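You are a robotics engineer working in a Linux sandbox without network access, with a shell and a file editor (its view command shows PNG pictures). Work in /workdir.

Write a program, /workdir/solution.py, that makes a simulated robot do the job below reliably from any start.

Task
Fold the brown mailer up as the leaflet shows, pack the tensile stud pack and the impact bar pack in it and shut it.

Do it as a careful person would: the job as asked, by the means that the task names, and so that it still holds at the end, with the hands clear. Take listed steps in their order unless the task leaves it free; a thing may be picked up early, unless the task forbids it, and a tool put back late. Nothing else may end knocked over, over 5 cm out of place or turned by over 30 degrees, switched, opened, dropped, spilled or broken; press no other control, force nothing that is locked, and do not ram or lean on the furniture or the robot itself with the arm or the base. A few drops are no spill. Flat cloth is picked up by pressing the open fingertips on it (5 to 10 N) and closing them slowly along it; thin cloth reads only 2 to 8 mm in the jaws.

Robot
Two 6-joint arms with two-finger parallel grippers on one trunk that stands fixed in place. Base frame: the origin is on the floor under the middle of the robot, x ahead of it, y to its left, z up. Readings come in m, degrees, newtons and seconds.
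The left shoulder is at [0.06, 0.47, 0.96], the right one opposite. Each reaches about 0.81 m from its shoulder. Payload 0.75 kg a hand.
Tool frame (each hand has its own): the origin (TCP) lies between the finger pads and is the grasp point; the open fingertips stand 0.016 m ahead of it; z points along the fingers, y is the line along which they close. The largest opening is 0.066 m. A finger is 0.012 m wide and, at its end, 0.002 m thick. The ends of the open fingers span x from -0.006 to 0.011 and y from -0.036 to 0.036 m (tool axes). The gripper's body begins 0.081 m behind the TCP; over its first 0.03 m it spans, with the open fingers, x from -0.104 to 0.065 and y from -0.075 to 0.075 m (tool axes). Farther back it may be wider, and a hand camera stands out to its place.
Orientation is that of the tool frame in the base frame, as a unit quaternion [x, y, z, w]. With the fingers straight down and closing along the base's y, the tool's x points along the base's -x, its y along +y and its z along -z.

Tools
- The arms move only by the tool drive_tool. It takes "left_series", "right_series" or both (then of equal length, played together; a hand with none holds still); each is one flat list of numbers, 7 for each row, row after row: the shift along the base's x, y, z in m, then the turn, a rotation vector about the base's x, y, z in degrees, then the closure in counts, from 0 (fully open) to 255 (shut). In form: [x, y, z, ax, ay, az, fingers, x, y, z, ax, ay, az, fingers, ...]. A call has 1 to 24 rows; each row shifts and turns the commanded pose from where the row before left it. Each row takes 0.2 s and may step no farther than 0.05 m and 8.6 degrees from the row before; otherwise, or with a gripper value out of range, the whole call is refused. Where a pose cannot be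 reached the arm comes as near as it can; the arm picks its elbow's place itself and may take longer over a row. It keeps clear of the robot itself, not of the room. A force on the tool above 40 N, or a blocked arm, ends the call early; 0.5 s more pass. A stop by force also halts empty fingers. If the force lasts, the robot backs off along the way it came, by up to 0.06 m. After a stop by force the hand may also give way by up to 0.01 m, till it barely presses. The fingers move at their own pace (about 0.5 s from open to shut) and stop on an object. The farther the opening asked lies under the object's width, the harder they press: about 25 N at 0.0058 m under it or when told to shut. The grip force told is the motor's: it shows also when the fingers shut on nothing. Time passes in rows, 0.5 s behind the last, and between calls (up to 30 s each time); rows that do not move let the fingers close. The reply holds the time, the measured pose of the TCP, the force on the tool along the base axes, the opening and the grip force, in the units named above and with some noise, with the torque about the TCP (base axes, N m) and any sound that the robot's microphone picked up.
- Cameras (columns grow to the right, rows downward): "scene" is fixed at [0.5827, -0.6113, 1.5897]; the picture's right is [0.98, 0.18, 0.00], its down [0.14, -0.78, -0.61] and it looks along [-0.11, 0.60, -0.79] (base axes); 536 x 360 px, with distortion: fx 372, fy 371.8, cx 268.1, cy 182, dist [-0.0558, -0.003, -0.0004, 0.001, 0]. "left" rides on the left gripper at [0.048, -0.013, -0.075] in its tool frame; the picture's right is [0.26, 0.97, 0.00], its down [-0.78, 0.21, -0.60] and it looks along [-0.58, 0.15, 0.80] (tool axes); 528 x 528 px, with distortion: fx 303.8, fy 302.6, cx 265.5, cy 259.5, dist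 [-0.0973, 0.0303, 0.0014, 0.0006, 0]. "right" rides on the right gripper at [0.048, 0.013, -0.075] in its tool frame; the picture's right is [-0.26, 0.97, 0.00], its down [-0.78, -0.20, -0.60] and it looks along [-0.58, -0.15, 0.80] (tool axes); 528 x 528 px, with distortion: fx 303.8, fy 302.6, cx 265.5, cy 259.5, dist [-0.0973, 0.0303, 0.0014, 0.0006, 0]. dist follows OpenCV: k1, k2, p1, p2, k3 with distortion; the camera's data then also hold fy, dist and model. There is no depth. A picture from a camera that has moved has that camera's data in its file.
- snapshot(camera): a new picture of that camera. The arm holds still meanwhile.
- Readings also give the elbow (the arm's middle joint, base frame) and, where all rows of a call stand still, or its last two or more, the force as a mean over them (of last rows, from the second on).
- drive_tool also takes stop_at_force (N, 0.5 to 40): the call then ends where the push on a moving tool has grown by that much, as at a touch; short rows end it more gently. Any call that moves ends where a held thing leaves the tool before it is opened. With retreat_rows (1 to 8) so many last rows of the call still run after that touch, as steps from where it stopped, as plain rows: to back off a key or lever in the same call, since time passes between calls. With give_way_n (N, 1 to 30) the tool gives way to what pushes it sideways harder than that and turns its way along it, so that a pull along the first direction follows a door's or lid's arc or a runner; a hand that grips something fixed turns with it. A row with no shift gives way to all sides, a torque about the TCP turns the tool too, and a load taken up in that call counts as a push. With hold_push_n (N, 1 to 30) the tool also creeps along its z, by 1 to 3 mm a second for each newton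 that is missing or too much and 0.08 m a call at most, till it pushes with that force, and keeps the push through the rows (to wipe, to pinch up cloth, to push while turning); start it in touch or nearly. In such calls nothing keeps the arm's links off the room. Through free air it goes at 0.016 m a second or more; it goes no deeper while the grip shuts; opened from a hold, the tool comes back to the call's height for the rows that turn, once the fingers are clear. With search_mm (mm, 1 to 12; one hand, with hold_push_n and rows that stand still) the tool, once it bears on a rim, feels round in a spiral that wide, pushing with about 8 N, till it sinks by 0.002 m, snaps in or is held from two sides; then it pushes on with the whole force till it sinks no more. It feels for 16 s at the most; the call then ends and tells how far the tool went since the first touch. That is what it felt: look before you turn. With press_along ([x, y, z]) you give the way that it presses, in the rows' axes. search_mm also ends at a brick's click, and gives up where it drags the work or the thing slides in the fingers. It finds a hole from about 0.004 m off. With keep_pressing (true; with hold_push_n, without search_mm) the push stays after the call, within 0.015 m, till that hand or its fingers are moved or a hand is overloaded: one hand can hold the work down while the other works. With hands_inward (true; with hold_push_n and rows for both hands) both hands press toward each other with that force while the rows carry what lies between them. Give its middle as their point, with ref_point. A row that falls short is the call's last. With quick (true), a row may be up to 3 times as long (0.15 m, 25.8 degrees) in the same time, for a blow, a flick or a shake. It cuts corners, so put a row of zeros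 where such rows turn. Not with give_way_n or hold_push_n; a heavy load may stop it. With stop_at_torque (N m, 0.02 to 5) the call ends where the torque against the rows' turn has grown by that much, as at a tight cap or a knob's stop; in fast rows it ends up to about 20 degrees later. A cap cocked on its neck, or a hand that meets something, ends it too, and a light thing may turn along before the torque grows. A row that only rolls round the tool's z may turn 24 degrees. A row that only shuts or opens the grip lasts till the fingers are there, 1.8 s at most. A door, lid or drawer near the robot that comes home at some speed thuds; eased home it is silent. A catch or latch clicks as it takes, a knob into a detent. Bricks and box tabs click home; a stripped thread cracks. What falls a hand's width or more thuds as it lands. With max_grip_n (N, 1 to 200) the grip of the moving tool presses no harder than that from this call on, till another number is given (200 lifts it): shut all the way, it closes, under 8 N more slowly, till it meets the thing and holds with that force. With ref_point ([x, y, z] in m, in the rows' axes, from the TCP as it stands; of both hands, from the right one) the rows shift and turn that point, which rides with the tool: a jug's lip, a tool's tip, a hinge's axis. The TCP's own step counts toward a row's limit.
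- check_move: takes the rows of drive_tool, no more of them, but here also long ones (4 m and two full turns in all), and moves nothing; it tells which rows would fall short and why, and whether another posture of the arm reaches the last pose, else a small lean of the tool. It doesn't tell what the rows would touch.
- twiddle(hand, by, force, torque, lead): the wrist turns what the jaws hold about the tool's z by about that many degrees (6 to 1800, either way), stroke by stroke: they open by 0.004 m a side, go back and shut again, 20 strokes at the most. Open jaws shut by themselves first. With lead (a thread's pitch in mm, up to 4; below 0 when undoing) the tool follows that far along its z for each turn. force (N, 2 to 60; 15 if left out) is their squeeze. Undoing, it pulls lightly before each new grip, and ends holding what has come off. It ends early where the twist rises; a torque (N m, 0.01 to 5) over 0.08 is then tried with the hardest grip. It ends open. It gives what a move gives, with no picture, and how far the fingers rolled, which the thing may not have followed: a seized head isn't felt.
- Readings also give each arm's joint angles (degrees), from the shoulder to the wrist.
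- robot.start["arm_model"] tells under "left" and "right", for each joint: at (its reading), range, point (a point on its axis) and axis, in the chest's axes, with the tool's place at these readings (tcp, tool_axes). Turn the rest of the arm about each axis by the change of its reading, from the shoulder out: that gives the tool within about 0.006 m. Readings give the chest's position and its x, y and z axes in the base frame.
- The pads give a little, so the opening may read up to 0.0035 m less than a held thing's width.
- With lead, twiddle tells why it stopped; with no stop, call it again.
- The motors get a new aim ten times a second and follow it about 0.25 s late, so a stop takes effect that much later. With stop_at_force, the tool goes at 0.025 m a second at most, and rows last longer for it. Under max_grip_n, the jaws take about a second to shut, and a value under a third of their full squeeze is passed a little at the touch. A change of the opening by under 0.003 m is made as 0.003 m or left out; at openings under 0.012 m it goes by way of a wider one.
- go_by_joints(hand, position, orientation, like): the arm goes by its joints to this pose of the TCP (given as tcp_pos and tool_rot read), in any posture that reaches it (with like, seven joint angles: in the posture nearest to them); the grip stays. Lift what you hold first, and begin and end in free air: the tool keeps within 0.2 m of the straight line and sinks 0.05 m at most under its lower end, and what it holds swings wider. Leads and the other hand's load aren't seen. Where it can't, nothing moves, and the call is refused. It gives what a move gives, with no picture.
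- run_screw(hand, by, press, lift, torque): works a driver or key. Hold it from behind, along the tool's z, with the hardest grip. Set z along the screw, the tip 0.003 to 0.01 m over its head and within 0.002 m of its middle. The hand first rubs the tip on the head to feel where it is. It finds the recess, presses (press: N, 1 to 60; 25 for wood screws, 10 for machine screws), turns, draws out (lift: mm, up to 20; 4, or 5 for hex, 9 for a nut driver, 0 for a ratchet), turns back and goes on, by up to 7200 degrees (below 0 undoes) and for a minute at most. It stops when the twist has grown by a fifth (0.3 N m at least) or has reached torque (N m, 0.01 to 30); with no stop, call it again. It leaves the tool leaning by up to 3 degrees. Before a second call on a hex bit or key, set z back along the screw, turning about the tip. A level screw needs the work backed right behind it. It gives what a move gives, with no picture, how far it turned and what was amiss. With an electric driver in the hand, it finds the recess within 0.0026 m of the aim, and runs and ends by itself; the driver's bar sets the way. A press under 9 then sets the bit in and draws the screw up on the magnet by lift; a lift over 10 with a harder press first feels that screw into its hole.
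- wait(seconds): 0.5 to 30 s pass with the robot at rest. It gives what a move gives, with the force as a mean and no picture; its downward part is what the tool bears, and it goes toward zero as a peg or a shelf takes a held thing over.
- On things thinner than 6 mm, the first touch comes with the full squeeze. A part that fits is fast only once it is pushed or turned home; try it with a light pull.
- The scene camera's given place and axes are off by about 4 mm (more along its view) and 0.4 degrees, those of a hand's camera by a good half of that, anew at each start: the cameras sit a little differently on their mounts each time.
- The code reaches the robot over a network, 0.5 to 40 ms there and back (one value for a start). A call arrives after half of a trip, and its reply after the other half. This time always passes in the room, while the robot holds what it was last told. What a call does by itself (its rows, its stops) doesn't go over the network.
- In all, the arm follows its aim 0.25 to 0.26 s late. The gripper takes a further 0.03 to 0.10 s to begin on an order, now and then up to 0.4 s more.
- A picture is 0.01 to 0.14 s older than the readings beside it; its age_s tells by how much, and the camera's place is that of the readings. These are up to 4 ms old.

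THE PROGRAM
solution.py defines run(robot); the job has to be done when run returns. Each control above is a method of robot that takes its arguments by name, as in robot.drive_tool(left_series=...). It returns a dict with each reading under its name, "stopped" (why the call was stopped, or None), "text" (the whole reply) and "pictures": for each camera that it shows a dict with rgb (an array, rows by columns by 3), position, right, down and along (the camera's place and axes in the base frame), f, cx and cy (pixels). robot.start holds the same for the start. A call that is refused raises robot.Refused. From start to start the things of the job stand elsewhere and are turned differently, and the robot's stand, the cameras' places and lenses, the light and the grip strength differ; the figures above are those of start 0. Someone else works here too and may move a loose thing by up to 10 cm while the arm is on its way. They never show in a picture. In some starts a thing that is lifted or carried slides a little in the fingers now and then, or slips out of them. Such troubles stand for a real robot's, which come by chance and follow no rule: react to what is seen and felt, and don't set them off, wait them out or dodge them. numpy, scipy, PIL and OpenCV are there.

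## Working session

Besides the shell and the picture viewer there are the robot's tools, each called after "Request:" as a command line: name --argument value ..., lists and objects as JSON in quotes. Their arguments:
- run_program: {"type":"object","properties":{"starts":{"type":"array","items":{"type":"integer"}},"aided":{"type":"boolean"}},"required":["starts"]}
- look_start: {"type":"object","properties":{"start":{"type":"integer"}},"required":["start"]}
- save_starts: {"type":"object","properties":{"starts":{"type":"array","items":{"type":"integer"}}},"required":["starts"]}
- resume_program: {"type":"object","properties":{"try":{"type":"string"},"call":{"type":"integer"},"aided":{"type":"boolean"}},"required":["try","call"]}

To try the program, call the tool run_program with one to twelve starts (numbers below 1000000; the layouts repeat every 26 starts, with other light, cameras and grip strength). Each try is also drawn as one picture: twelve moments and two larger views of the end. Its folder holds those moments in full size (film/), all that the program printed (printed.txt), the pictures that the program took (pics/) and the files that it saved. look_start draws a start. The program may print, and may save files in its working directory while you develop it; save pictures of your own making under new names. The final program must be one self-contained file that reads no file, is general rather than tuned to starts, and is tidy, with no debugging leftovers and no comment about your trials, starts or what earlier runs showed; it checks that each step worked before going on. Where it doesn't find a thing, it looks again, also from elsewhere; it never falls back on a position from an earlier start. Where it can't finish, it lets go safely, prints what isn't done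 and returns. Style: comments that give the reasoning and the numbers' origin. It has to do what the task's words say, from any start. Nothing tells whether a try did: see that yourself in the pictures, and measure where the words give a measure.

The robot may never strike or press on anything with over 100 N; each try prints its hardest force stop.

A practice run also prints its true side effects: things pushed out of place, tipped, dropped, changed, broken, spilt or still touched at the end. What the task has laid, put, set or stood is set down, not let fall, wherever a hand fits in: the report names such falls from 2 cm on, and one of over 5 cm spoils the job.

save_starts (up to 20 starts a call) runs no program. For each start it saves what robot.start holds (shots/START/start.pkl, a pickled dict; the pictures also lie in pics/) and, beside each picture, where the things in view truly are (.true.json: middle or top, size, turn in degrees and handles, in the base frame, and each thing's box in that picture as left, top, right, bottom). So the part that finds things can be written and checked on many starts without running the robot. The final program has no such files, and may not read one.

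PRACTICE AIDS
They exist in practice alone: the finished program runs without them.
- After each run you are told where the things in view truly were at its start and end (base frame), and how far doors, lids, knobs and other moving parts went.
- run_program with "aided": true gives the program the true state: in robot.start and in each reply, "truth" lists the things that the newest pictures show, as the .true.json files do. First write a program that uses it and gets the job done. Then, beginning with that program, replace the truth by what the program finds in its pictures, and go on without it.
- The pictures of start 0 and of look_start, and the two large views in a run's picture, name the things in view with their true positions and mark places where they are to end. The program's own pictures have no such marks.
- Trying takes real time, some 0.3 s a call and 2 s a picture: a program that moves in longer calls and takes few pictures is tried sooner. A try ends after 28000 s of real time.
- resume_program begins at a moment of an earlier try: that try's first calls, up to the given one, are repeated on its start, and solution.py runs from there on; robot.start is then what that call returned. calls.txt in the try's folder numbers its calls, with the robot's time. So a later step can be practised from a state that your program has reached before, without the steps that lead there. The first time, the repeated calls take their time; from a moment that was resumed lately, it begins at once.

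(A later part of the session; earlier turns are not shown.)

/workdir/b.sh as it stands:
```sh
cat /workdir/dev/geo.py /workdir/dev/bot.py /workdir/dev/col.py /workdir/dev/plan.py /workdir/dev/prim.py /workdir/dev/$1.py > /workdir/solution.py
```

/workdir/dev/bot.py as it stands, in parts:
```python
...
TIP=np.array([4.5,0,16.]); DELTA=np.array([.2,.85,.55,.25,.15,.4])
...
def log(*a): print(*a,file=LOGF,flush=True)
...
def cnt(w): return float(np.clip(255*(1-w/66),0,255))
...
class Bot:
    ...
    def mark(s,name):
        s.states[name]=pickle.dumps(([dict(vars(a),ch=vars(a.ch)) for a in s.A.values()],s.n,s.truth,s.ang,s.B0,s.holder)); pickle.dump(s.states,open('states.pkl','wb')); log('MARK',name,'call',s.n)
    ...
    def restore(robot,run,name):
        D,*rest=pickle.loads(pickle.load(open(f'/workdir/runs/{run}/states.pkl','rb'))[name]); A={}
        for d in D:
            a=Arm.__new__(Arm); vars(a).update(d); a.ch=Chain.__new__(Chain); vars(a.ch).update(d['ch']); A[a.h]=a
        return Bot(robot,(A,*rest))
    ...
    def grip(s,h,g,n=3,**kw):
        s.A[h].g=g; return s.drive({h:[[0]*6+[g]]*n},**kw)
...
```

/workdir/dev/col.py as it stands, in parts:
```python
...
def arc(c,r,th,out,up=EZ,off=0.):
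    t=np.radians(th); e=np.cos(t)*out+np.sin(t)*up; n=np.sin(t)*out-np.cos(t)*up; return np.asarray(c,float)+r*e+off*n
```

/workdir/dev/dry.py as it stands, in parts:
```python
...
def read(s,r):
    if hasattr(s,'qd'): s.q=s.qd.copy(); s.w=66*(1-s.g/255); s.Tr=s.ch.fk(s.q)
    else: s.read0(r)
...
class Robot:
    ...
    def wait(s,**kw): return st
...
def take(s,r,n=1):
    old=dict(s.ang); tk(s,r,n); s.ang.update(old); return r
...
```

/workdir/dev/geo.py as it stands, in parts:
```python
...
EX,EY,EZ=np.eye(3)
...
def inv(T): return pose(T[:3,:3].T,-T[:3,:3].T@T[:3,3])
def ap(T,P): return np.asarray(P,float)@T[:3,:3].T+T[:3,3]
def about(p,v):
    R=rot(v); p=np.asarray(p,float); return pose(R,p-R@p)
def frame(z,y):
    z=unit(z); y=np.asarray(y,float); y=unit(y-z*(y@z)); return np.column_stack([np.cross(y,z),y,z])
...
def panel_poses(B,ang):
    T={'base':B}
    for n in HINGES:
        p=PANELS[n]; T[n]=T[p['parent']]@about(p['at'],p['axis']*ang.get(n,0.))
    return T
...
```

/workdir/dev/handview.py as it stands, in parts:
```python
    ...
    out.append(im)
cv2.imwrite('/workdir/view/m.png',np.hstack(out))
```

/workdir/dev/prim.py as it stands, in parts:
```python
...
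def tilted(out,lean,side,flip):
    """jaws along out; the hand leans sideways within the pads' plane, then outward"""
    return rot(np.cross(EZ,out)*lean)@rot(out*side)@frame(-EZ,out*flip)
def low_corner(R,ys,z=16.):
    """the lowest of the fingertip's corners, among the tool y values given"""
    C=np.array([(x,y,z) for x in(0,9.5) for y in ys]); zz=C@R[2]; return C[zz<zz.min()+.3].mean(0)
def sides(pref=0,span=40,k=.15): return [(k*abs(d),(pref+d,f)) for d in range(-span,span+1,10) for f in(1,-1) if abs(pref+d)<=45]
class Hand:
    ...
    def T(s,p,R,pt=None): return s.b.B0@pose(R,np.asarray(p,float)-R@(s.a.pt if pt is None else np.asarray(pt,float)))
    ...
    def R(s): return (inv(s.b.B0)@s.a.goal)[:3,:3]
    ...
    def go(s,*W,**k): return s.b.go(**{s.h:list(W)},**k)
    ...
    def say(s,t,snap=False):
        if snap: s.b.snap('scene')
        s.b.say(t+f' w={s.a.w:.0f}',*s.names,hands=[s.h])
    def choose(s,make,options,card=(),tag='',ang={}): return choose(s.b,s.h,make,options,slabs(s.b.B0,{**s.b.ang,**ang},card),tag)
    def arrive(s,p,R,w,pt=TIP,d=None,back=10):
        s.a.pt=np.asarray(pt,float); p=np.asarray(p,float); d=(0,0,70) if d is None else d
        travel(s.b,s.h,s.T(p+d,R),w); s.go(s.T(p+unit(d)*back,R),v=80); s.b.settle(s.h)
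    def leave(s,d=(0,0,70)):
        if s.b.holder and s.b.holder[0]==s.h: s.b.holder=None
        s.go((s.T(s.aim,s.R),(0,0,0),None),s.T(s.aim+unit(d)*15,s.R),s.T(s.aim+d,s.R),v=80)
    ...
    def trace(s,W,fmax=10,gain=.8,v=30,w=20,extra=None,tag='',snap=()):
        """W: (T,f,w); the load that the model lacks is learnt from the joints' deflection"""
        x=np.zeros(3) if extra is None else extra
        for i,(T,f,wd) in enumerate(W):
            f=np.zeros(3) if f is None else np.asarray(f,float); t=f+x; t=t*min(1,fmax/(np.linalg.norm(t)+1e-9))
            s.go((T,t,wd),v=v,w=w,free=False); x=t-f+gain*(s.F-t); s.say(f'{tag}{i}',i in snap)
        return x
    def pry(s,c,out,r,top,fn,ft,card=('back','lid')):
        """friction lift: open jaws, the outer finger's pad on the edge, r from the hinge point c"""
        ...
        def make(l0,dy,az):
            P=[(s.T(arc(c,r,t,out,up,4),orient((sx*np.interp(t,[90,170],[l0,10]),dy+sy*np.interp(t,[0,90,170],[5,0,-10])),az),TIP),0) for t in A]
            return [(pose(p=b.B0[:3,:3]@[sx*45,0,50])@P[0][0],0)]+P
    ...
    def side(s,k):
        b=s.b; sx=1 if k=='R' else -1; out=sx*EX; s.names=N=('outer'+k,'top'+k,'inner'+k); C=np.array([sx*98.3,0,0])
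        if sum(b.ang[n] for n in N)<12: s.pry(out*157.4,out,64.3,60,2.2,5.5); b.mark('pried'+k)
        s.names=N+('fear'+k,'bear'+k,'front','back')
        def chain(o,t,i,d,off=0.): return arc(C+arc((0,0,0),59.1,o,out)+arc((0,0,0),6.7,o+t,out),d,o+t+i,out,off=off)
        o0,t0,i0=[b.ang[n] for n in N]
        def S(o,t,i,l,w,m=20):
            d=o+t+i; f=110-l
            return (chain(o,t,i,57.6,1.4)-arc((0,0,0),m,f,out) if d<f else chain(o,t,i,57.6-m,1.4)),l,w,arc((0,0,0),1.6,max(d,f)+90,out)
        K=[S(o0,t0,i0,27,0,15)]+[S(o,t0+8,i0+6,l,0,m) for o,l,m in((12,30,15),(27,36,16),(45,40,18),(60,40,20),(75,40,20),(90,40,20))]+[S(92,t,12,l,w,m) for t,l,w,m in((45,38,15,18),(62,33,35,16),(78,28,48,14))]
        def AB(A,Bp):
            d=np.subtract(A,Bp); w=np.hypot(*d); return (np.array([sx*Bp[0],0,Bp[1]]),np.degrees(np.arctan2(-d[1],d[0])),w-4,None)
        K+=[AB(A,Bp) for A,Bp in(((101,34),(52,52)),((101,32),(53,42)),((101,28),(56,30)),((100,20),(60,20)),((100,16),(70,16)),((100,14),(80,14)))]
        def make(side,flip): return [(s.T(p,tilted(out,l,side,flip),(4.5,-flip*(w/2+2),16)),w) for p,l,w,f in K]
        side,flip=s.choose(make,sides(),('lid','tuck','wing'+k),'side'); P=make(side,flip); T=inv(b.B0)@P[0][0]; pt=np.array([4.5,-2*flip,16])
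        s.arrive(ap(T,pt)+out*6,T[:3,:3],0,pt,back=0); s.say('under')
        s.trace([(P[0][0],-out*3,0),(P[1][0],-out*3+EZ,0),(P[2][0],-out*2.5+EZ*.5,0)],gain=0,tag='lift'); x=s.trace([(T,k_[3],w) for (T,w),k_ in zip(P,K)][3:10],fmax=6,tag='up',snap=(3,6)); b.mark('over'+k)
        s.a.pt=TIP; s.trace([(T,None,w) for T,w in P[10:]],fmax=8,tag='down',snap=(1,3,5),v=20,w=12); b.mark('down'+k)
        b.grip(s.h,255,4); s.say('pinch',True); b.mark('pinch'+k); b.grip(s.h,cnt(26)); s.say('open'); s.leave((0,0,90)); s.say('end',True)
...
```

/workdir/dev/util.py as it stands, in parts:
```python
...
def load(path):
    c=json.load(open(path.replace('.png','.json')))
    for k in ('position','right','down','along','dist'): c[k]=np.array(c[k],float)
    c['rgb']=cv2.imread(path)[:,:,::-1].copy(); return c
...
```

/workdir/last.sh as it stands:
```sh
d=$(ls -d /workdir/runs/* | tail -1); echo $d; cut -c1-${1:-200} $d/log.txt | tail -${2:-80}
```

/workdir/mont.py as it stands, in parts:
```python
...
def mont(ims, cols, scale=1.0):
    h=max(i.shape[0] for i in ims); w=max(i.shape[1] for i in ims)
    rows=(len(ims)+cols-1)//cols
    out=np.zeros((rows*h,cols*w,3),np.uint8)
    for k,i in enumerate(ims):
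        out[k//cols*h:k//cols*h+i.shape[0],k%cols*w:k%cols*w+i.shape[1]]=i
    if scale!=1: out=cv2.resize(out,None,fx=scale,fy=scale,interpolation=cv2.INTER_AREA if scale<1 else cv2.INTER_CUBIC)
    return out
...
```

```bash
cd /workdir && python3 - <<'E'
import re
s=open('dev/prim.py').read()
a=s.index("        K=[S(o0,t0,i0,27,0,15)]"); e=s.index("        def make(side,flip): return [(s.T(p,tilted(out,l,side,flip),(4.5,-flip*(w/2+2),16))")
s=s[:a]+'''        K=[S(o0,t0,i0,27,0,15)]+[S(o,t,i0+8,l,w,m) for o,t,l,w,m in((12,t0+8,30,0,15),(27,32,36,0,16),(45,38,40,0,18),(60,38,38,8,20),(75,38,32,26,20),(90,38,25,44,20))]+[S(93,t,10,l,w,m) for t,l,w,m in((50,20,56,19),(65,16,58,18),(80,12,56,18))]
        for i,l in((25,8),(40,4),(55,0),(68,0),(78,0)):
            p=chain(91,86,i,40,1.4); K.append((p,l,(103-sx*p[0])/np.cos(np.radians(l))-2,None))
'''+s[e:]
s=s.replace("snap=(1,3,5),v=20,w=12)","snap=(0,2,4),v=20,w=12)").replace("s.pry(out*157.4,out,64.3,60,2.2,5.5)","s.pry(out*157.4,out,64.3,51,2.2,5.5)")
open('dev/prim.py','w').write(s)
E
cat > dev/e20.py <<'E'
def main(robot):
    b=Bot.restore(robot,'035_start4','priedR'); L,R=Hand(b,'left'),Hand(b,'right')
    R.side('R'); log(b.ang); b.mark('sideR')
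E
sh b.sh e20; grep -n "pried\|177" runs/035_start4/calls.txt | head; sed -n 72,78p runs/035_start4/calls.txt | cut -c1-150
```

```text
113:113 177.4 s drive_tool
177:177 254.6 s snapshot
72 116.4 s snapshot
73 117.7 s drive_tool
74 119.1 s drive_tool
75 120.0 s drive_tool
76 121.6 s drive_tool
77 122.9 s drive_tool
78 124.3 s drive_tool
```

Request:
resume_program --try "035_start4" --call 177 --aided true

```text
start 4: the program ran to its end; ended at 293 s after 29 calls; force stops 0; side effects: sp mailer right inner is still touched; picture: runs/036_start4/film.png
truly, at the start (base frame, m): brown mailer middle [0.371, 0.027, 0.741], turned -53.0 degrees; tensile stud pack middle [0.647, -0.148, 0.756], turned -17.0 degrees; brown mailer inside top [0.375, 0.029, 0.743], turned -53.0 degrees; impact bar pack middle [0.62, -0.24, 0.756], turned -17.0 degrees; brown mailer left outer wall middle [0.294, 0.129, 0.741], turned to 0.0 degrees (shut 90.0, open 0.0); brown mailer left wall top middle [0.274, 0.155, 0.741], turned to 0.0 degrees (shut 90.0, open 0.0); brown mailer left front ear middle [0.226, 0.07, 0.741], turned to -0.0 degrees (shut 90.0, open 0.0); brown mailer left inner wall middle [0.255, 0.181, 0.741], turned to 0.0 degrees (shut 90.0, open 0.0); brown mailer left back ear middle [0.369, 0.179, 0.741], turned to 0.0 degrees (shut 90.0, open 0.0); brown mailer front wall middle [0.299, -0.028, 0.741], turned to 0.0 degrees (shut 90.0, open 0.0); brown mailer back wall middle [0.444, 0.082, 0.741], turned to -0.0 degrees (shut 90.0, open 0.0); brown mailer left lid wing middle [0.451, 0.223, 0.741], turned to 0.0 degrees (shut 90.0, open 0.0); brown mailer lid middle [0.515, 0.136, 0.741], turned to -0.0 degrees (shut 90.0, open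 0.0); brown mailer right outer wall middle [0.449, -0.075, 0.741], turned to 0.0 degrees (shut 90.0, open 0.0); brown mailer right front ear middle [0.374, -0.125, 0.741], turned to -0.0 degrees (shut 90.0, open 0.0); brown mailer right back ear middle [0.517, -0.016, 0.741], turned to 0.0 degrees (shut 90.0, open 0.0)
truly, at the end (base frame, m): brown mailer middle [0.352, 0.027, 0.741], turned -68.0 degrees; tensile stud pack middle [0.647, -0.148, 0.756], turned -17.0 degrees; brown mailer inside top [0.356, 0.029, 0.743], turned -68.0 degrees; impact bar pack middle [0.62, -0.24, 0.756], turned -17.0 degrees; brown mailer right inner wall middle [0.384, -0.051, 0.805], turned to 78.0 degrees (shut 90.0, open 0.0); brown mailer right wall top middle [0.395, -0.078, 0.802], turned to 28.1 degrees (shut 90.0, open 0.0); brown mailer right outer wall middle [0.392, -0.071, 0.77], turned to 74.0 degrees (shut 90.0, open 0.0); brown mailer right back ear middle [0.429, -0.046, 0.777], turned to 86.2 degrees (shut 90.0, open 0.0); brown mailer right front ear middle [0.351, -0.078, 0.775], turned to 85.3 degrees (shut 90.0, open 0.0); brown mailer left outer wall middle [0.304, 0.146, 0.742], turned to 0.1 degrees (shut 90.0, open 0.0); brown mailer back wall middle [0.417, 0.054, 0.77], turned to 72.8 degrees (shut 90.0, open 0.0); brown mailer front wall middle [0.29, 0.002, 0.77], turned to 77.9 degrees (shut 90.0, open 0.0); brown mailer left front ear middle [0.235, 0.109, 0.767], turned to -24.3 degrees (shut 90.0, open 0.0); brown mailer left wall top middle [0.292, 0.177, 0.742], turned to 0.1 degrees (shut 90.0, open 0.0); brown mailer right lid wing middle [0.503, -0.029, 0.845], turned to 0.3 degrees (shut 90.0, open 0.0); brown mailer left inner wall middle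 [0.28, 0.207, 0.742], turned to -0.0 degrees (shut 90.0, open 0.0)
truly, parts that move: brown mailer left outer wall turns from 90 (shut) to 0 (open) degrees: 0 at the start, 0 to 0.1 on the way, 0.1 at the end; brown mailer left wall top turns from 90 (shut) to 0 (open) degrees: 0 at the start, 0 to 0.1 on the way, 0.1 at the end; brown mailer left front ear turns from 90 (shut) to 0 (open) degrees: -0 at the start, -24.4 to -0 on the way, -24.3 at the end; brown mailer left inner wall turns from 90 (shut) to 0 (open) degrees: 0 at the start, 0 to 0 on the way, -0 at the end; brown mailer left back ear turns from 90 (shut) to 0 (open) degrees: 0 at the start, -12.9 to 0 on the way, -12.5 at the end; brown mailer front wall turns from 90 (shut) to 0 (open) degrees: 0 at the start, 0 to 83.2 on the way, 77.9 at the end; brown mailer back wall turns from 90 (shut) to 0 (open) degrees: -0 at the start, -0 to 74.7 on the way, 72.8 at the end; brown mailer left lid wing turns from 90 (shut) to 0 (open) degrees: 0 at the start, -0.1 to 0 on the way, -0.1 at the end
STOP stopped in row 5 (right hand): the held thing left the tool; the commanded pose is now the
```

```bash
cd /workdir && sh last.sh 210
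```

```text
/workdir/runs/036_start4
choose side right (0, -1) {'hands': 25}
182 under w=0 r tip [223.3   0.5   3.4] err [-0.3  0.5  1.3] P [-0.8  2.4 -2.8] box [-2.  2. -1.] -68.0 0 outerR=-0.0 topR=17.8 innerR=-1.4 fearR=85.1 bearR=86.1 front=77.8 back=68.5
183 lift0 w=0 r tip [215.5  -0.3   2.9] err [-2.1 -0.3  0.8] P [-2.8  0.5 -2.5] box [-2.  2. -1.] -68.0 0 outerR=-0.0 topR=17.7 innerR=-0.6 fearR=85.1 bearR=86.1 front=77.8 back=68.5
184 lift1 w=0 r tip [193.9  -0.1  43.1] err [-7.  -0.1  2.2] P [-1.2  0.6 -0.6] box [-2.  2. -1.] -68.0 0 outerR=8.6 topR=35.9 innerR=7.2 fearR=85.1 bearR=86.1 front=77.8 back=68.5
185 lift2 w=0 r tip [169.8  -0.6  70.4] err [-5.3 -0.6  1.4] P [-1.4  0.9 -1.2] box [-2.  2. -1.] -68.0 0 outerR=22.0 topR=41.2 innerR=9.2 fearR=85.1 bearR=86.1 front=77.8 back=68.5
186 up0 w=0 r tip [142.2  -0.7  88.4] err [-0.3 -0.7  0.3] P [-1.9  0.5 -1.5] box [-2.  2. -1.] -68.0 0 outerR=39.9 topR=43.2 innerR=9.6 fearR=85.1 bearR=86.1 front=77.8 back=68.5
187 up1 w=7 r tip [121.8  -2.3  90.3] err [-0.1 -2.3 -1.8] P [-1.7  0.3 -2.3] box [-2.  2. -1.] -68.0 0 outerR=58.3 topR=39.1 innerR=8.3 fearR=85.1 bearR=86.1 front=77.8 back=68.5
188 up2 w=26 r tip [102.8  -2.1  88.8] err [-1.8 -2.1 -1. ] P [ 0.5 -2.2 -1.6] box [-2.  2. -1.] -68.0 0 outerR=75.1 topR=38.1 innerR=7.8 fearR=85.4 bearR=86.1 front=77.8 back=68.5
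190 up3 w=44 r tip [90.4 -3.  81.5] err [ 1.7 -3.  -1.3] P [ 2.2 -4.8  0.5] box [-2.  2. -1.] -68.0 0 outerR=89.0 topR=37.3 innerR=7.4 fearR=89.9 bearR=93.1? front=77.8 back=68.5
191 up4 w=56 r tip [85.8 -3.4 72.2] err [ 3.3 -3.4 -0. ] P [ 2.1 -5.3 -2.1] box [-2.  2. -1.] -68.0 0 outerR=91.9 topR=47.4 innerR=11.0 fearR=98.0 bearR=93.1? front=77.8 back=68.5
192 up5 w=59 r tip [82.  -3.5 63.6] err [ 3.5 -3.5  0.5] P [ 1.6 -4.7 -4.8] box [-2.  2. -1.] -68.0 0 outerR=93.0 topR=43.1 innerR=32.9 fearR=103.8 bearR=93.1? front=77.8 back=68.6
194 up6 w=56 r tip [79.7 -3.6 54.3] err [ 3.3 -3.6  0.9] P [ 2.4 -6.1 -6.1] box [-2.  2. -1.] -68.0 0 outerR=94.2 topR=32.5 innerR=62.8 fearR=110.1 bearR=102.5 front=77.8 back=68.8
MARK overR call 194
196 down0 w=48 r tip [74.1  0.4 51. ] err [-4.8  0.4  8.9] P [ 3.1 -3.7 -2.2] box [-2.  2. -1.] -68.0 0 outerR=93.9 topR=26.0 innerR=76.2 fearR=109.2 bearR=100.5 front=77.8 back=68.9
197 down1 w=42 r tip [75.   0.5 49.3] err [-6.4  0.5 14.5] P [ 4.9 -5.  -7.3] box [-2.  2. -1.] -68.0 0 outerR=92.5 topR=19.4 innerR=89.9 fearR=101.3 bearR=96.3 front=77.8 back=68.9
199 down2 w=39 r tip [75.9  0.3 48.7] err [-9.   0.3 19.9] P [  6.7  -5.7 -14.7] box [-2.  2. -1.] -68.0 0 outerR=91.6 topR=14.8 innerR=98.4 fearR=96.6 bearR=93.7 front=77.8 back=69.0
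200 down3 w=38 r tip [77.1  0.4 48.3] err [-11.6   0.4  24.5] P [  4.5  -0.9 -21.4] box [-2.  2. -1.] -68.0 0 outerR=90.7 topR=10.8 innerR=104.1 fearR=91.5 bearR=91.3 front=77.8 back=69.2
202 down4 w=38 r tip [78.1  0.7 48.5] err [-13.9   0.7  27.4] P [  4.7  -0.3 -22.1] box [-2.  2. -1.] -68.0 0 outerR=89.8 topR=10.4 innerR=105.6 fearR=89.5 bearR=89.5 front=77.8 back=69.5
MARK downR call 202
204 pinch w=31 r tip [81.2  0.8 48.2] err [-10.7   0.8  27.1] P [  3.4   0.5 -22.8] box [-2.  2. -1.] -68.0 0 outerR=89.8 topR=10.9 innerR=110.1 fearR=89.5 bearR=89.5 front=77.8 back=71.6
MARK pinchR call 204
205 open w=30 r tip [82.2  1.  45.6] err [-9.7  1.  24.5] P [  5.2  -2.8 -17.9] box [-2.  2. -1.] -68.0 0 outerR=89.4 topR=18.5 innerR=108.6 fearR=89.4 bearR=89.4 front=77.8 back=73.4
  ODD 206 ['stopped in row 5 (right hand): the held thing left the tool; the commanded pose is now the measured one']
STOP 206 stopped in row 5 (right hand): the held thing left the tool; the commanded pose is now the measured one
```

```bash
cd /workdir
cat > dev/e21.py <<'E'
def main(robot):
    b=Bot.restore(robot,'032_start4','front'); L,R=Hand(b,'left'),Hand(b,'right')
    R.names=('front','fearL','fearR'); c=np.array([20,-61.5,0]); out=-EY; r=52
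    def make(l,side,flip):
        return [(R.T(arc(c,r,t,out,off=1.4),tilted(out,l,side,flip),TIP),0) for t in(70,110,140,175)]
    o=R.choose(make,[(abs(l-20)*.3+c_,(l,*o)) for c_,o in sides() for l in(15,20,30)],tag='over'); O=tilted(out,*o)
    R.arrive(arc(c,r,72,out,off=2),O,0,low_corner(O,[0]),back=0)
    def P(t,f): return (R.T(arc(c,r,t,out,off=1.4),O),arc((0,0,0),f,t+90,out),None)
    def cycle(F,wait):
        R.go(*[P(t,f) for t,f in((85,1),(100,2),(115,3),(130,4),(140,8))],v=60,free=False)
        for f in F:
            R.go(P(b.ang['front']+4,f),v=30,hold=2,free=False); R.say(f'f={f} read {R.a.F}')
        if wait: b.take(robot.wait(seconds=wait)); R.say('waited',True)
        R.go(*[P(t,f) for t,f in((150,5),(130,3),(100,1),(70,0))],v=60,free=False); R.say('rest',True)
    cycle((14,20),0); cycle((14,20),20); cycle((14,20,25,28),0); b.mark('a'); cycle((14,22,28,31,34),0); b.take(robot.wait(seconds=30)); R.say('later',True)
E
sh b.sh e21
```

```text
(no output)
```

Request:
resume_program --try "032_start4" --call 103 --aided true

```text
start 4: the program ran to its end; ended at 256 s after 33 calls; force stops 0; side effects: sp mailer is still touched; sp mailer front is still touched; picture: runs/037_start4/film.png
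truly, at the start (base frame, m): brown mailer middle [0.371, 0.027, 0.741], turned -53.0 degrees; tensile stud pack middle [0.647, -0.148, 0.756], turned -17.0 degrees; brown mailer inside top [0.375, 0.029, 0.743], turned -53.0 degrees; impact bar pack middle [0.62, -0.24, 0.756], turned -17.0 degrees; brown mailer left outer wall middle [0.294, 0.129, 0.741], turned to 0.0 degrees (shut 90.0, open 0.0); brown mailer left wall top middle [0.274, 0.155, 0.741], turned to 0.0 degrees (shut 90.0, open 0.0); brown mailer left front ear middle [0.226, 0.07, 0.741], turned to -0.0 degrees (shut 90.0, open 0.0); brown mailer left inner wall middle [0.255, 0.181, 0.741], turned to 0.0 degrees (shut 90.0, open 0.0); brown mailer left back ear middle [0.369, 0.179, 0.741], turned to 0.0 degrees (shut 90.0, open 0.0); brown mailer front wall middle [0.299, -0.028, 0.741], turned to 0.0 degrees (shut 90.0, open 0.0); brown mailer back wall middle [0.444, 0.082, 0.741], turned to -0.0 degrees (shut 90.0, open 0.0); brown mailer left lid wing middle [0.451, 0.223, 0.741], turned to 0.0 degrees (shut 90.0, open 0.0); brown mailer lid middle [0.515, 0.136, 0.741], turned to -0.0 degrees (shut 90.0, open 0.0); brown mailer right outer wall middle [0.449, -0.075, 0.741], turned to 0.0 degrees (shut 90.0, open 0.0); brown mailer right front ear middle [0.374, -0.125, 0.741], turned to -0.0 degrees (shut 90.0, open 0.0); brown mailer right back ear middle [0.517, -0.016, 0.741], turned to 0.0 degrees (shut 90.0, open 0.0)
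truly, at the end (base frame, m): brown mailer middle [0.368, 0.029, 0.741], turned -44.0 degrees; tensile stud pack middle [0.647, -0.148, 0.756], turned -17.0 degrees; brown mailer inside top [0.371, 0.032, 0.743], turned -44.0 degrees; impact bar pack middle [0.62, -0.24, 0.756], turned -17.0 degrees; brown mailer front wall middle [0.34, -0.001, 0.762], turned to 135.8 degrees (shut 90.0, open 0.0); brown mailer back wall middle [0.419, 0.081, 0.769], turned to 67.7 degrees (shut 90.0, open 0.0); brown mailer right outer wall middle [0.461, -0.06, 0.742], turned to 0.0 degrees (shut 90.0, open 0.0); brown mailer right front ear middle [0.415, -0.09, 0.774], turned to -39.3 degrees (shut 90.0, open 0.0); brown mailer right back ear middle [0.51, 0.001, 0.765], turned to -11.9 degrees (shut 90.0, open 0.0); brown mailer left front ear middle [0.248, 0.071, 0.773], turned to -38.8 degrees (shut 90.0, open 0.0); brown mailer right wall top middle [0.484, -0.083, 0.742], turned to -0.0 degrees (shut 90.0, open 0.0); brown mailer lid middle [0.456, 0.12, 0.838], turned to -23.5 degrees (shut 90.0, open 0.0); brown mailer left outer wall middle [0.276, 0.117, 0.742], turned to 0.2 degrees (shut 90.0, open 0.0); brown mailer left back ear middle [0.334, 0.169, 0.765], turned to -11.8 degrees (shut 90.0, open 0.0); brown mailer right lid wing middle [0.535, 0.046, 0.839], turned to 0.3 degrees (shut 90.0, open 0.0); brown mailer right inner wall middle [0.508, -0.105, 0.742], turned to -0.0 degrees (shut 90.0, open 0.0)
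truly, parts that move: brown mailer left outer wall turns from 90 (shut) to 0 (open) degrees: 0 at the start, 0 to 0.3 on the way, 0.2 at the end; brown mailer left wall top turns from 90 (shut) to 0 (open) degrees: 0 at the start, 0 to 0 on the way, 0 at the end; brown mailer left front ear turns from 90 (shut) to 0 (open) degrees: -0 at the start, -78.9 to -0 on the way, -38.8 at the end; brown mailer left inner wall turns from 90 (shut) to 0 (open) degrees: 0 at the start, 0 to 0 on the way, 0 at the end; brown mailer left back ear turns from 90 (shut) to 0 (open) degrees: 0 at the start, -12.9 to 0 on the way, -11.8 at the end; brown mailer front wall turns from 90 (shut) to 0 (open) degrees: 0 at the start, 0 to 161.9 on the way, 135.8 at the end; brown mailer back wall turns from 90 (shut) to 0 (open) degrees: -0 at the start, -0 to 72.2 on the way, 67.7 at the end; brown mailer left lid wing turns from 90 (shut) to 0 (open) degrees: 0 at the start, 0 to 0 on the way, 0 at the end
```

```bash
cd /workdir && sh last.sh 210
```

```text
/workdir/runs/037_start4
choose over right (20, -40, 1) {'hands': 1}
109 f=14 read [ 6.7  6.9 -5.7] w=0 r tip [ 30.3 -24.3  41.5] err [10.3  9.2 -2.4] P [1.7 0.  0.2] box [ 0. 15. -0.] -51.0 0 front=121.4 fearL=-24.4 fearR=-24.4
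110 f=20 read [-7.5 -7.6  5.3] w=0 r tip [ 35.8 -18.5  40.2] err [15.8 14.  -2.9] P [ 3.8 -5.   3.7] box [ 3.  7. -0.] -51.0 0 front=134.8 fearL=-24.4 fearR=-24.4
112 rest w=0 r tip [ 19.8 -79.8  49.6] err [-0.2  0.8  1.2] P [ 1.4 -3.6 -0.6] box [ 1.  4. -0.] -51.0 0 front=134.2 fearL=-24.6 fearR=-24.7
114 f=14 read [ 6.9  6.9 -3.2] w=0 r tip [ 29.7 -20.2  31.8] err [ 9.7  5.1 -5.6] P [ 0.5  1.7 -5.4] box [ 1. 16. -0.] -49.0 0 front=131.7 fearL=-24.6 fearR=-24.6
115 f=20 read [-1.4  1.9  0.2] w=0 r tip [ 32.3 -20.   30.9] err [12.3  5.3 -6.4] P [ 0.2  5.3 -7.3] box [ 2. 12. -0.] -49.0 0 front=135.8 fearL=-24.5 fearR=-24.6
117 waited w=0 r tip [ 32.9 -21.1  30.2] err [12.9  4.2 -7.1] P [-0.1  5.7 -7. ] box [ 2. 11. -0.] -48.0 0 front=137.1 fearL=-24.5 fearR=-24.6
119 rest w=0 r tip [ 19.6 -79.8  50.5] err [-0.4  0.8  2.1] P [-1.5  3.  -3.4] box [ 2.  9. -0.] -49.0 0 front=135.2 fearL=-24.6 fearR=-24.7
121 f=14 read [ 6.1  6.9 -3.3] w=0 r tip [ 30.7 -20.1  32.8] err [10.7  6.6 -5.9] P [ 1.1 -0.  -1.9] box [ 1. 16. -0.] -48.0 0 front=129.7 fearL=-24.6 fearR=-24.6
122 f=20 read [-11.7 -11.1   8.5] w=0 r tip [ 30.8 -19.7  32.4] err [10.8  6.8 -6.1] P [ 1.7  3.3 -3.2] box [ 1. 16. -0.] -47.0 0 front=130.2 fearL=-24.6 fearR=-24.6
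123 f=25 read [-12.6 -12.3  12.7] w=0 r tip [ 30.8 -19.5  32.2] err [10.8  6.8 -6. ] P [ 1.7  7.  -6.3] box [ 1. 16. -0.] -47.0 0 front=130.4 fearL=-24.6 fearR=-24.6
124 f=28 read [-13.9 -13.1  13.7] w=0 r tip [ 30.6 -19.4  32.4] err [10.6  6.7 -5.7] P [ 1.8  8.8 -8.4] box [ 1. 16. -0.] -47.0 0 front=130.6 fearL=-24.6 fearR=-24.6
126 rest w=0 r tip [ 18.8 -79.7  50. ] err [-1.2  0.9  1.6] P [ 1.1 -2.5 -2.5] box [ 1. 14. -0.] -47.0 0 front=80.8 fearL=-24.5 fearR=-24.6
MARK a call 126
128 f=14 read [ 5.8  6.6 -4.3] w=0 r tip [ 30.2 -25.7  46.5] err [10.2 11.7  0.4] P [ 1.   2.  -0.9] box [-2. 11. -0.] -46.0 0 front=118.9 fearL=-24.5 fearR=-24.5
129 f=22 read [-10.9  -6.9   6.7] w=0 r tip [ 37.3 -19.3  44.4] err [17.3 15.2 -0.1] P [ 0.6  3.8 -3.9] box [-3.  5. -0.] -45.0 0 front=130.1 fearL=-24.4 fearR=-24.5
130 f=28 read [-9.  -6.4  7. ] w=0 r tip [ 42.9 -11.1  33.1] err [22.9 15.2 -5.2] P [ 0.   3.3 -7.1] box [-2.  0. -0.] -44.0 0 front=145.7 fearL=-29.1 fearR=-29.1
131 f=31 read [-8.  -6.3 17.9] w=0 r tip [41.9 -5.7 23.6] err [21.9 11.6 -3.8] P [ -1.8   6.1 -15.6] box [-2.  0. -0.] -44.0 0 front=156.4 fearL=-62.9 fearR=-57.5
132 f=34 read [-7.1 -8.7 29.3] w=0 r tip [41.4 -3.4 18.5] err [21.4  9.6 -0.2] P [ -4.2   9.2 -24.9] box [-2.  0. -0.] -44.0 0 front=161.9 fearL=-78.9 fearR=-78.9
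134 rest w=0 r tip [ 18.2 -80.3  50.3] err [-1.8  0.3  1.9] P [ 1.  -1.2 -0.3] box [-3. -0. -0.] -44.0 0 front=135.8 fearL=-38.8 fearR=-39.3
136 later w=0 r tip [ 17.6 -81.4  52.8] err [-2.4 -0.8  4.4] P [ 1.2 -1.  -0.6] box [-3. -0. -0.] -44.0 0 front=135.8 fearL=-38.8 fearR=-39.3
```

```bash
cd /workdir && cat > crop.sh <<'E'
# sh crop.sh x0 y0 x1 y1 scale cols files...  -> view/m.png
python3 - "$@" <<'P'
import sys,cv2
sys.path.insert(0,'/workdir'); from mont import mont
x0,y0,x1,y1=map(int,sys.argv[1:5]); sc=float(sys.argv[5]); ims=[]
for f in sys.argv[7:]:
    i=cv2.resize(cv2.imread(f)[y0:y1,x0:x1],None,fx=sc,fy=sc,interpolation=cv2.INTER_CUBIC); cv2.putText(i,f.split('/')[-1],(3,14),0,0.45,(0,255,255),1); ims.append(i)
cv2.imwrite('/workdir/view/m.png',mont(ims,int(sys.argv[6])))
P
E
sh crop.sh 130 70 350 260 2.2 3 $(ls runs/037_start4/pics/*.png | sed -n '1p;4p;6p')
```

```text
(no output)
```

View /workdir/view/m.png

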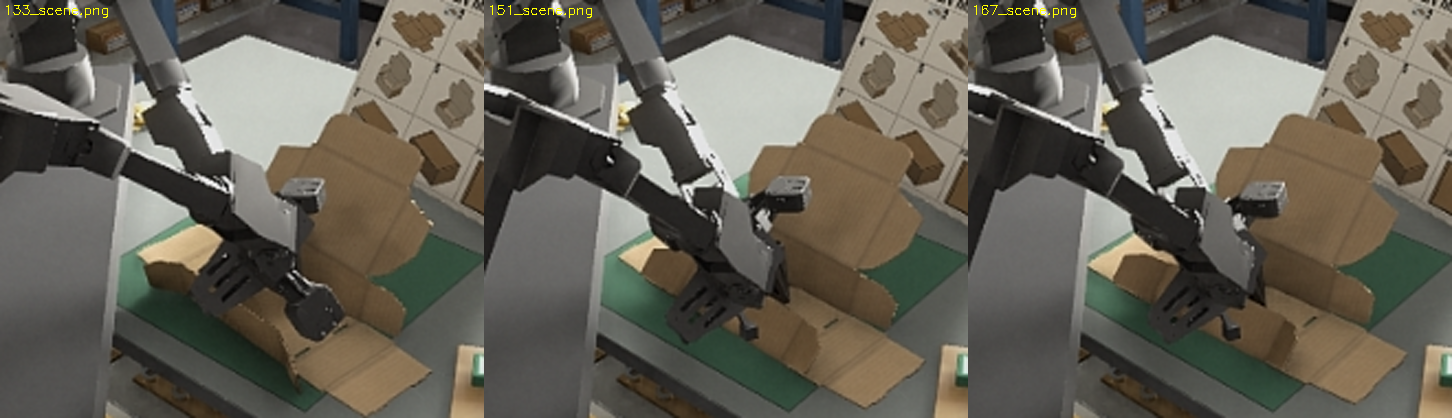

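```bash
cd /workdir && cat > dev/e22.py <<'E'
def main(robot):
    b=Bot.restore(robot,'036_start4','overR'); L,R=Hand(b,'left'),Hand(b,'right'); L.names=('back','bearL','front')
    L.leave((-40,0,90)); I=np.eye(4); Te=panel_poses(I,b.ang)['bearL']; p=ap(Te,[-122,88,0]); n=Te[:3,2]; u=-Te[:3,0]; up=Te[:3,1]
    def Rg(l,flip): return frame(-(np.cos(np.radians(l))*up+np.sin(np.radians(l))*u),n*flip)
    Z=lambda d:b.B0@about((0,61.5,0),(d,0,0))@inv(b.B0); d=89-b.ang['back']
    o=L.choose(lambda l,flip:[(L.T(p-Rg(l,flip)[:,2]*50,Rg(l,flip),TIP),24),(L.T(p,Rg(l,flip),TIP),24),(Z(d)@L.T(p,Rg(l,flip),TIP),0)],[(abs(l-60)*.2,(l,f)) for l in(45,52,60,70) for f in(1,-1)],('wingL','lid'),'pinch')
    O=Rg(*o); L.arrive(p,O,24,d=-O[:,2]*60,back=0); L.say('round'); b.grip('left',255,4); L.say('pinched'); T=L.a.goal
    L.trace([(Z(d*k)@T,None,0) for k in(.5,1,1)],fmax=4,tag='right',snap=(2,)); b.mark('up')
    R.names=('outerR','topR','innerR','fearR','bearR','front','back'); out=EX; C=np.array([98.3,0,0]); flip=-1; W=[]
    def chain(o,t,i,d,off=0.): return arc(C+arc((0,0,0),59.1,o,out)+arc((0,0,0),6.7,o+t,out),d,o+t+i,out,off=off)
    for i,l in((15,10),(25,8),(32,6),(40,4),(48,2),(55,0),(68,0),(78,0)):
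        p=chain(91,86,i,40,1.4); w=(103-p[0])/np.cos(np.radians(l))-2; W.append((R.T(p,tilted(out,l,0,flip),(4.5,-flip*(w/2+2),16)),None,w))
    R.a.pt=TIP; R.trace(W,fmax=8,tag='down',snap=(1,3,5,7),v=20,w=12); b.mark('downR')
    b.grip('right',255,4); R.say('pinch',True); b.mark('pinchR'); b.grip('right',cnt(30),5); R.say('open',True)
E
sh b.sh e22
```

```text
(no output)
```

Request:
resume_program --try "036_start4" --call 194 --aided true

```text
start 4: the program ran to its end; ended at 300 s after 26 calls; force stops 0; side effects: sp mailer left back ear is still touched; sp mailer right inner is still touched; picture: runs/038_start4/film.png
truly, at the start (base frame, m): brown mailer middle [0.371, 0.027, 0.741], turned -53.0 degrees; tensile stud pack middle [0.647, -0.148, 0.756], turned -17.0 degrees; brown mailer inside top [0.375, 0.029, 0.743], turned -53.0 degrees; impact bar pack middle [0.62, -0.24, 0.756], turned -17.0 degrees; brown mailer left outer wall middle [0.294, 0.129, 0.741], turned to 0.0 degrees (shut 90.0, open 0.0); brown mailer left wall top middle [0.274, 0.155, 0.741], turned to 0.0 degrees (shut 90.0, open 0.0); brown mailer left front ear middle [0.226, 0.07, 0.741], turned to -0.0 degrees (shut 90.0, open 0.0); brown mailer left inner wall middle [0.255, 0.181, 0.741], turned to 0.0 degrees (shut 90.0, open 0.0); brown mailer left back ear middle [0.369, 0.179, 0.741], turned to 0.0 degrees (shut 90.0, open 0.0); brown mailer front wall middle [0.299, -0.028, 0.741], turned to 0.0 degrees (shut 90.0, open 0.0); brown mailer back wall middle [0.444, 0.082, 0.741], turned to -0.0 degrees (shut 90.0, open 0.0); brown mailer left lid wing middle [0.451, 0.223, 0.741], turned to 0.0 degrees (shut 90.0, open 0.0); brown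 mailer lid middle [0.515, 0.136, 0.741], turned to -0.0 degrees (shut 90.0, open 0.0); brown mailer right outer wall middle [0.449, -0.075, 0.741], turned to 0.0 degrees (shut 90.0, open 0.0); brown mailer right front ear middle [0.374, -0.125, 0.741], turned to -0.0 degrees (shut 90.0, open 0.0); brown mailer right back ear middle [0.517, -0.016, 0.741], turned to 0.0 degrees (shut 90.0, open 0.0)
truly, at the end (base frame, m): brown mailer middle [0.355, 0.025, 0.743], turned -67.0 degrees; tensile stud pack middle [0.647, -0.148, 0.756], turned -17.0 degrees; brown mailer inside top [0.358, 0.026, 0.744], turned -67.0 degrees; impact bar pack middle [0.62, -0.24, 0.756], turned -17.0 degrees; brown mailer right inner wall middle [0.388, -0.052, 0.779], turned to 115.3 degrees (shut 90.0, open 0.0); brown mailer right outer wall middle [0.394, -0.066, 0.772], turned to 89.6 degrees (shut 90.0, open 0.0); brown mailer right wall top middle [0.393, -0.064, 0.803], turned to 43.3 degrees (shut 90.0, open 0.0); brown mailer right front ear middle [0.357, -0.078, 0.774], turned to 89.5 degrees (shut 90.0, open 0.0); brown mailer right back ear middle [0.425, -0.049, 0.772], turned to 89.5 degrees (shut 90.0, open 0.0); brown mailer left lid wing middle [0.396, 0.16, 0.858], turned to -0.1 degrees (shut 90.0, open 0.0); brown mailer left outer wall middle [0.304, 0.142, 0.744], turned to 0.2 degrees (shut 90.0, open 0.0); brown mailer left wall top middle [0.291, 0.172, 0.744], turned to 0.1 degrees (shut 90.0, open 0.0); brown mailer left inner wall middle [0.278, 0.202, 0.745], turned to -0.0 degrees (shut 90.0, open 0.0); brown mailer front wall middle [0.294, -0.002, 0.771], turned to 81.5 degrees (shut 90.0, open 0.0); brown mailer back wall middle [0.412, 0.049, 0.773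], turned to 87.4 degrees (shut 90.0, open 0.0); brown mailer right lid wing middle [0.482, -0.04, 0.856], turned to 0.3 degrees (shut 90.0, open 0.0)
truly, parts that move: brown mailer left outer wall turns from 90 (shut) to 0 (open) degrees: 0 at the start, 0 to 0.2 on the way, 0.2 at the end; brown mailer left wall top turns from 90 (shut) to 0 (open) degrees: 0 at the start, 0 to 0.1 on the way, 0.1 at the end; brown mailer left front ear turns from 90 (shut) to 0 (open) degrees: -0 at the start, -24.4 to -0 on the way, -24.4 at the end; brown mailer left inner wall turns from 90 (shut) to 0 (open) degrees: 0 at the start, 0 to 0 on the way, -0 at the end; brown mailer left back ear turns from 90 (shut) to 0 (open) degrees: 0 at the start, -12.5 to 0 on the way, -12.5 at the end; brown mailer front wall turns from 90 (shut) to 0 (open) degrees: 0 at the start, 0 to 81.5 on the way, 81.5 at the end; brown mailer back wall turns from 90 (shut) to 0 (open) degrees: -0 at the start, -0 to 87.4 on the way, 87.4 at the end; brown mailer left lid wing turns from 90 (shut) to 0 (open) degrees: 0 at the start, -0.1 to 0 on the way, -0.1 at the end
```

```bash
cd /workdir && sh last.sh 210
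```

```text
/workdir/runs/038_start4
choose pinch left (52, -1) {'table': 22, 'card': 20}
199 round w=24 l tip [-122.1   75.9   22. ] err [-0.8 -0.5 -0.7] P [-0.3 -0.2  0.7] box [-2.  2. -1.] -68.0 0 back=69.8 bearL=-12.5? front=77.8
200 pinched w=2 l tip [-121.6   76.6   21.9] err [-0.3  0.1 -0.8] P [-0.1 -0.1  0.7] box [-2.  3. -1.] -69.0 0 back=69.7 bearL=-12.5? front=77.8
201 right0 w=3 l tip [-123.8   73.8   24.3] err [-2.4  1.5 -0.6] P [ 3.1  0.2 -0.2] box [-4.  1.  1.] -68.0 1 back=70.2 bearL=-12.5? front=77.8
202 right1 w=5 l tip [-122.6   72.    29.1] err [-1.2  4.1  2.7] P [12.2  2.3 -6.6] box [-3.  2.  2.] -69.0 2 back=71.0 bearL=-12.5? front=78.3
204 right2 w=5 l tip [-122.4   72.1   28.8] err [-1.1  4.3  2.4] P [ 9.6  1.5 -5.3] box [-3.  2.  2.] -69.0 2 back=71.5 bearL=-12.5? front=79.1
MARK up call 204
205 down0 w=50 r tip [74.7 -1.8 49.9] err [-3.4 -1.8  2.1] P [ 3.8 -4.4  4.3] box [-2.  3.  1.] -69.0 1 outerR=90.5 topR=40.6 innerR=65.4 fearR=92.1 bearR=91.9 front=79.5 back=86.0
207 down1 w=50 r tip [79.4 -1.9 46.8] err [ 0.4 -1.9  4.7] P [ 4.  -5.1  1.9] box [-2.  3.  1.] -69.0 1 outerR=87.7 topR=44.2 innerR=70.3 fearR=89.0 bearR=89.3 front=79.5 back=86.4
208 down2 w=46 r tip [82.8 -2.4 41.6] err [ 2.8 -2.4  3. ] P [ 4.5 -6.6  2.9] box [-1.  3.  1.] -69.0 1 outerR=85.6 topR=45.8 innerR=80.0 fearR=88.5 bearR=89.0 front=79.5 back=86.4
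210 down3 w=43 r tip [83.4 -4.2 37.2] err [ 2.  -4.2  2.4] P [ 4.9 -7.2  3.4] box [-1.  1.  1.] -69.0 1 outerR=86.8 topR=45.2 innerR=87.5 fearR=88.8 bearR=89.2 front=79.7 back=86.5
211 down4 w=39 r tip [83.6 -6.3 33.3] err [ 0.5 -6.3  1.9] P [ 5.7 -7.5  6.2] box [-1.  1.  1.] -68.0 1 outerR=87.7 topR=43.9 innerR=95.0 fearR=89.0 bearR=89.3 front=79.8 back=86.5
213 down5 w=37 r tip [84.7 -5.9 32. ] err [-0.2 -5.9  3.2] P [ 6.4 -7.8  8.8] box [-1.  1.  1.] -68.0 1 outerR=88.2 topR=43.5 innerR=99.3 fearR=89.1 bearR=89.3 front=79.8 back=86.5
214 down6 w=29 r tip [86.8 -3.6 29. ] err [-1.9 -3.6  5.2] P [ 5.9 -6.5  6.6] box [0. 3. 1.] -67.0 1 outerR=89.1 topR=43.1 innerR=107.9 fearR=89.3 bearR=89.5 front=79.8 back=86.7
216 down7 w=23 r tip [89.3 -3.5 27.4] err [-2.7 -3.5  6.2] P [ 6.8 -7.2  6.6] box [1. 2. 1.] -67.0 1 outerR=89.5 topR=43.7 innerR=113.5 fearR=89.4 bearR=89.5 front=80.1 back=87.2
MARK downR call 216
218 pinch w=8 r tip [95.2 -3.3 27.3] err [ 3.2 -3.3  6.1] P [ 5.  -6.6  6.6] box [1. 3. 1.] -67.0 1 outerR=90.5 topR=55.1 innerR=123.3 fearR=90.0 bearR=90.0 front=81.2 back=87.4
MARK pinchR call 218
220 open w=31 r tip [94.7 -1.8 27.5] err [ 2.7 -1.8  6.3] P [ 6.3 -8.9  8.3] box [1. 4. 1.] -67.0 1 outerR=89.6 topR=43.3 innerR=115.3 fearR=89.5 bearR=89.5 front=81.5 back=87.4
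```

```bash
cd /workdir
cat dev/util.py; python3 - <<'E'
import json,numpy as np
for s in range(26):
    T={}
    for c in('scene','left','right'):
        for t in json.load(open(f'/workdir/shots/{s}/pics/000_{c}.true.json'))['things']: T[t['name']]=t
    m=T['brown mailer']; f=lambda n:(np.round(np.array(T[n]['centre'][:2])*1000).astype(int).tolist(),T[n]['yaw']) if n in T else None
    print(s,f('brown mailer'),f('tensile stud pack'),f('impact bar pack'))
E
```

```text
import cv2, numpy as np, json
def load(path):
    c=json.load(open(path.replace('.png','.json')))
    for k in ('position','right','down','along','dist'): c[k]=np.array(c[k],float)
    c['rgb']=cv2.imread(path)[:,:,::-1].copy(); return c
def proj(c,P):
    Q=(P-c['position'])@np.array([c['right'],c['down'],c['along']]).T
    x=Q[...,0]/Q[...,2]; y=Q[...,1]/Q[...,2]; r=x*x+y*y; k1,k2,p1,p2,k3=c['dist']
    s=1+k1*r+k2*r*r+k3*r**3
    return np.stack([c['f']*(x*s+2*p1*x*y+p2*(r+2*x*x))+c['cx'],c['fy']*(y*s+p1*(r+2*y*y)+2*p2*x*y)+c['cy']],-1)
0 ([348, 115], -66.0) ([628, -234], 173.0) ([639, -139], 173.0)
1 ([301, 149], -55.0) ([538, -149], 150.0) ([586, -66], 150.0)
2 ([339, 100], -67.0) ([540, -181], 138.0) ([604, -110], 138.0)
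3 ([346, 182], -46.0) ([524, -91], 135.0) ([591, -23], 135.0)
4 ([371, 27], -53.0) ([647, -148], -17.0) ([620, -240], -17.0)
5 ([304, 164], -47.0) ([616, -78], -97.0) ([521, -67], -97.0)
6 ([348, 91], -61.0) ([665, -106], -123.0) ([584, -54], -123.0)
7 ([298, 138], -23.0) ([596, -137], -166.0) ([573, -44], -166.0)
8 ([317, 75], -27.0) ([583, -206], 89.0) ([679, -208], 89.0)
9 ([370, 32], -33.0) ([682, -182], -24.0) ([644, -270], -24.0)
10 ([340, 20], -8.0) ([594, -153], 65.0) ([681, -193], 65.0)
11 ([355, 146], -78.0) ([649, -82], -69.0) ([559, -116], -69.0)
12 ([276, 62], -38.0) ([641, -170], -107.0) ([549, -141], -107.0)
13 ([283, 95], -68.0) ([502, -128], 26.0) ([544, -214], 26.0)
14 ([352, 89], -40.0) ([612, -82], 30.0) ([661, -165], 30.0)
15 ([338, 52], -27.0) ([546, -194], 70.0) ([636, -227], 70.0)
16 ([270, 146], -34.0) ([482, -89], 135.0) ([550, -20], 135.0)
17 ([334, 153], -71.0) ([645, -115], -127.0) ([569, -56], -128.0)
18 ([246, 156], -45.0) ([561, -71], -127.0) ([484, -13], -127.0)
19 ([299, 62], -43.0) ([626, -254], -167.0) ([604, -160], -167.0)
20 ([328, 115], -16.0) ([526, -177], 137.0) ([591, -106], 137.0)
21 ([369, 101], -62.0) ([674, -163], -142.0) ([615, -87], -142.0)
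22 ([355, 45], -29.0) ([683, -151], -78.0) ([589, -170], -78.0)
23 ([328, 38], -22.0) ([580, -146], 63.0) ([666, -189], 63.0)
24 ([301, 231], -28.0) ([555, 28], -26.0) ([512, -58], -26.0)
25 ([380, 102], -56.0) ([572, -138], 135.0) ([640, -70], 135.0)
```

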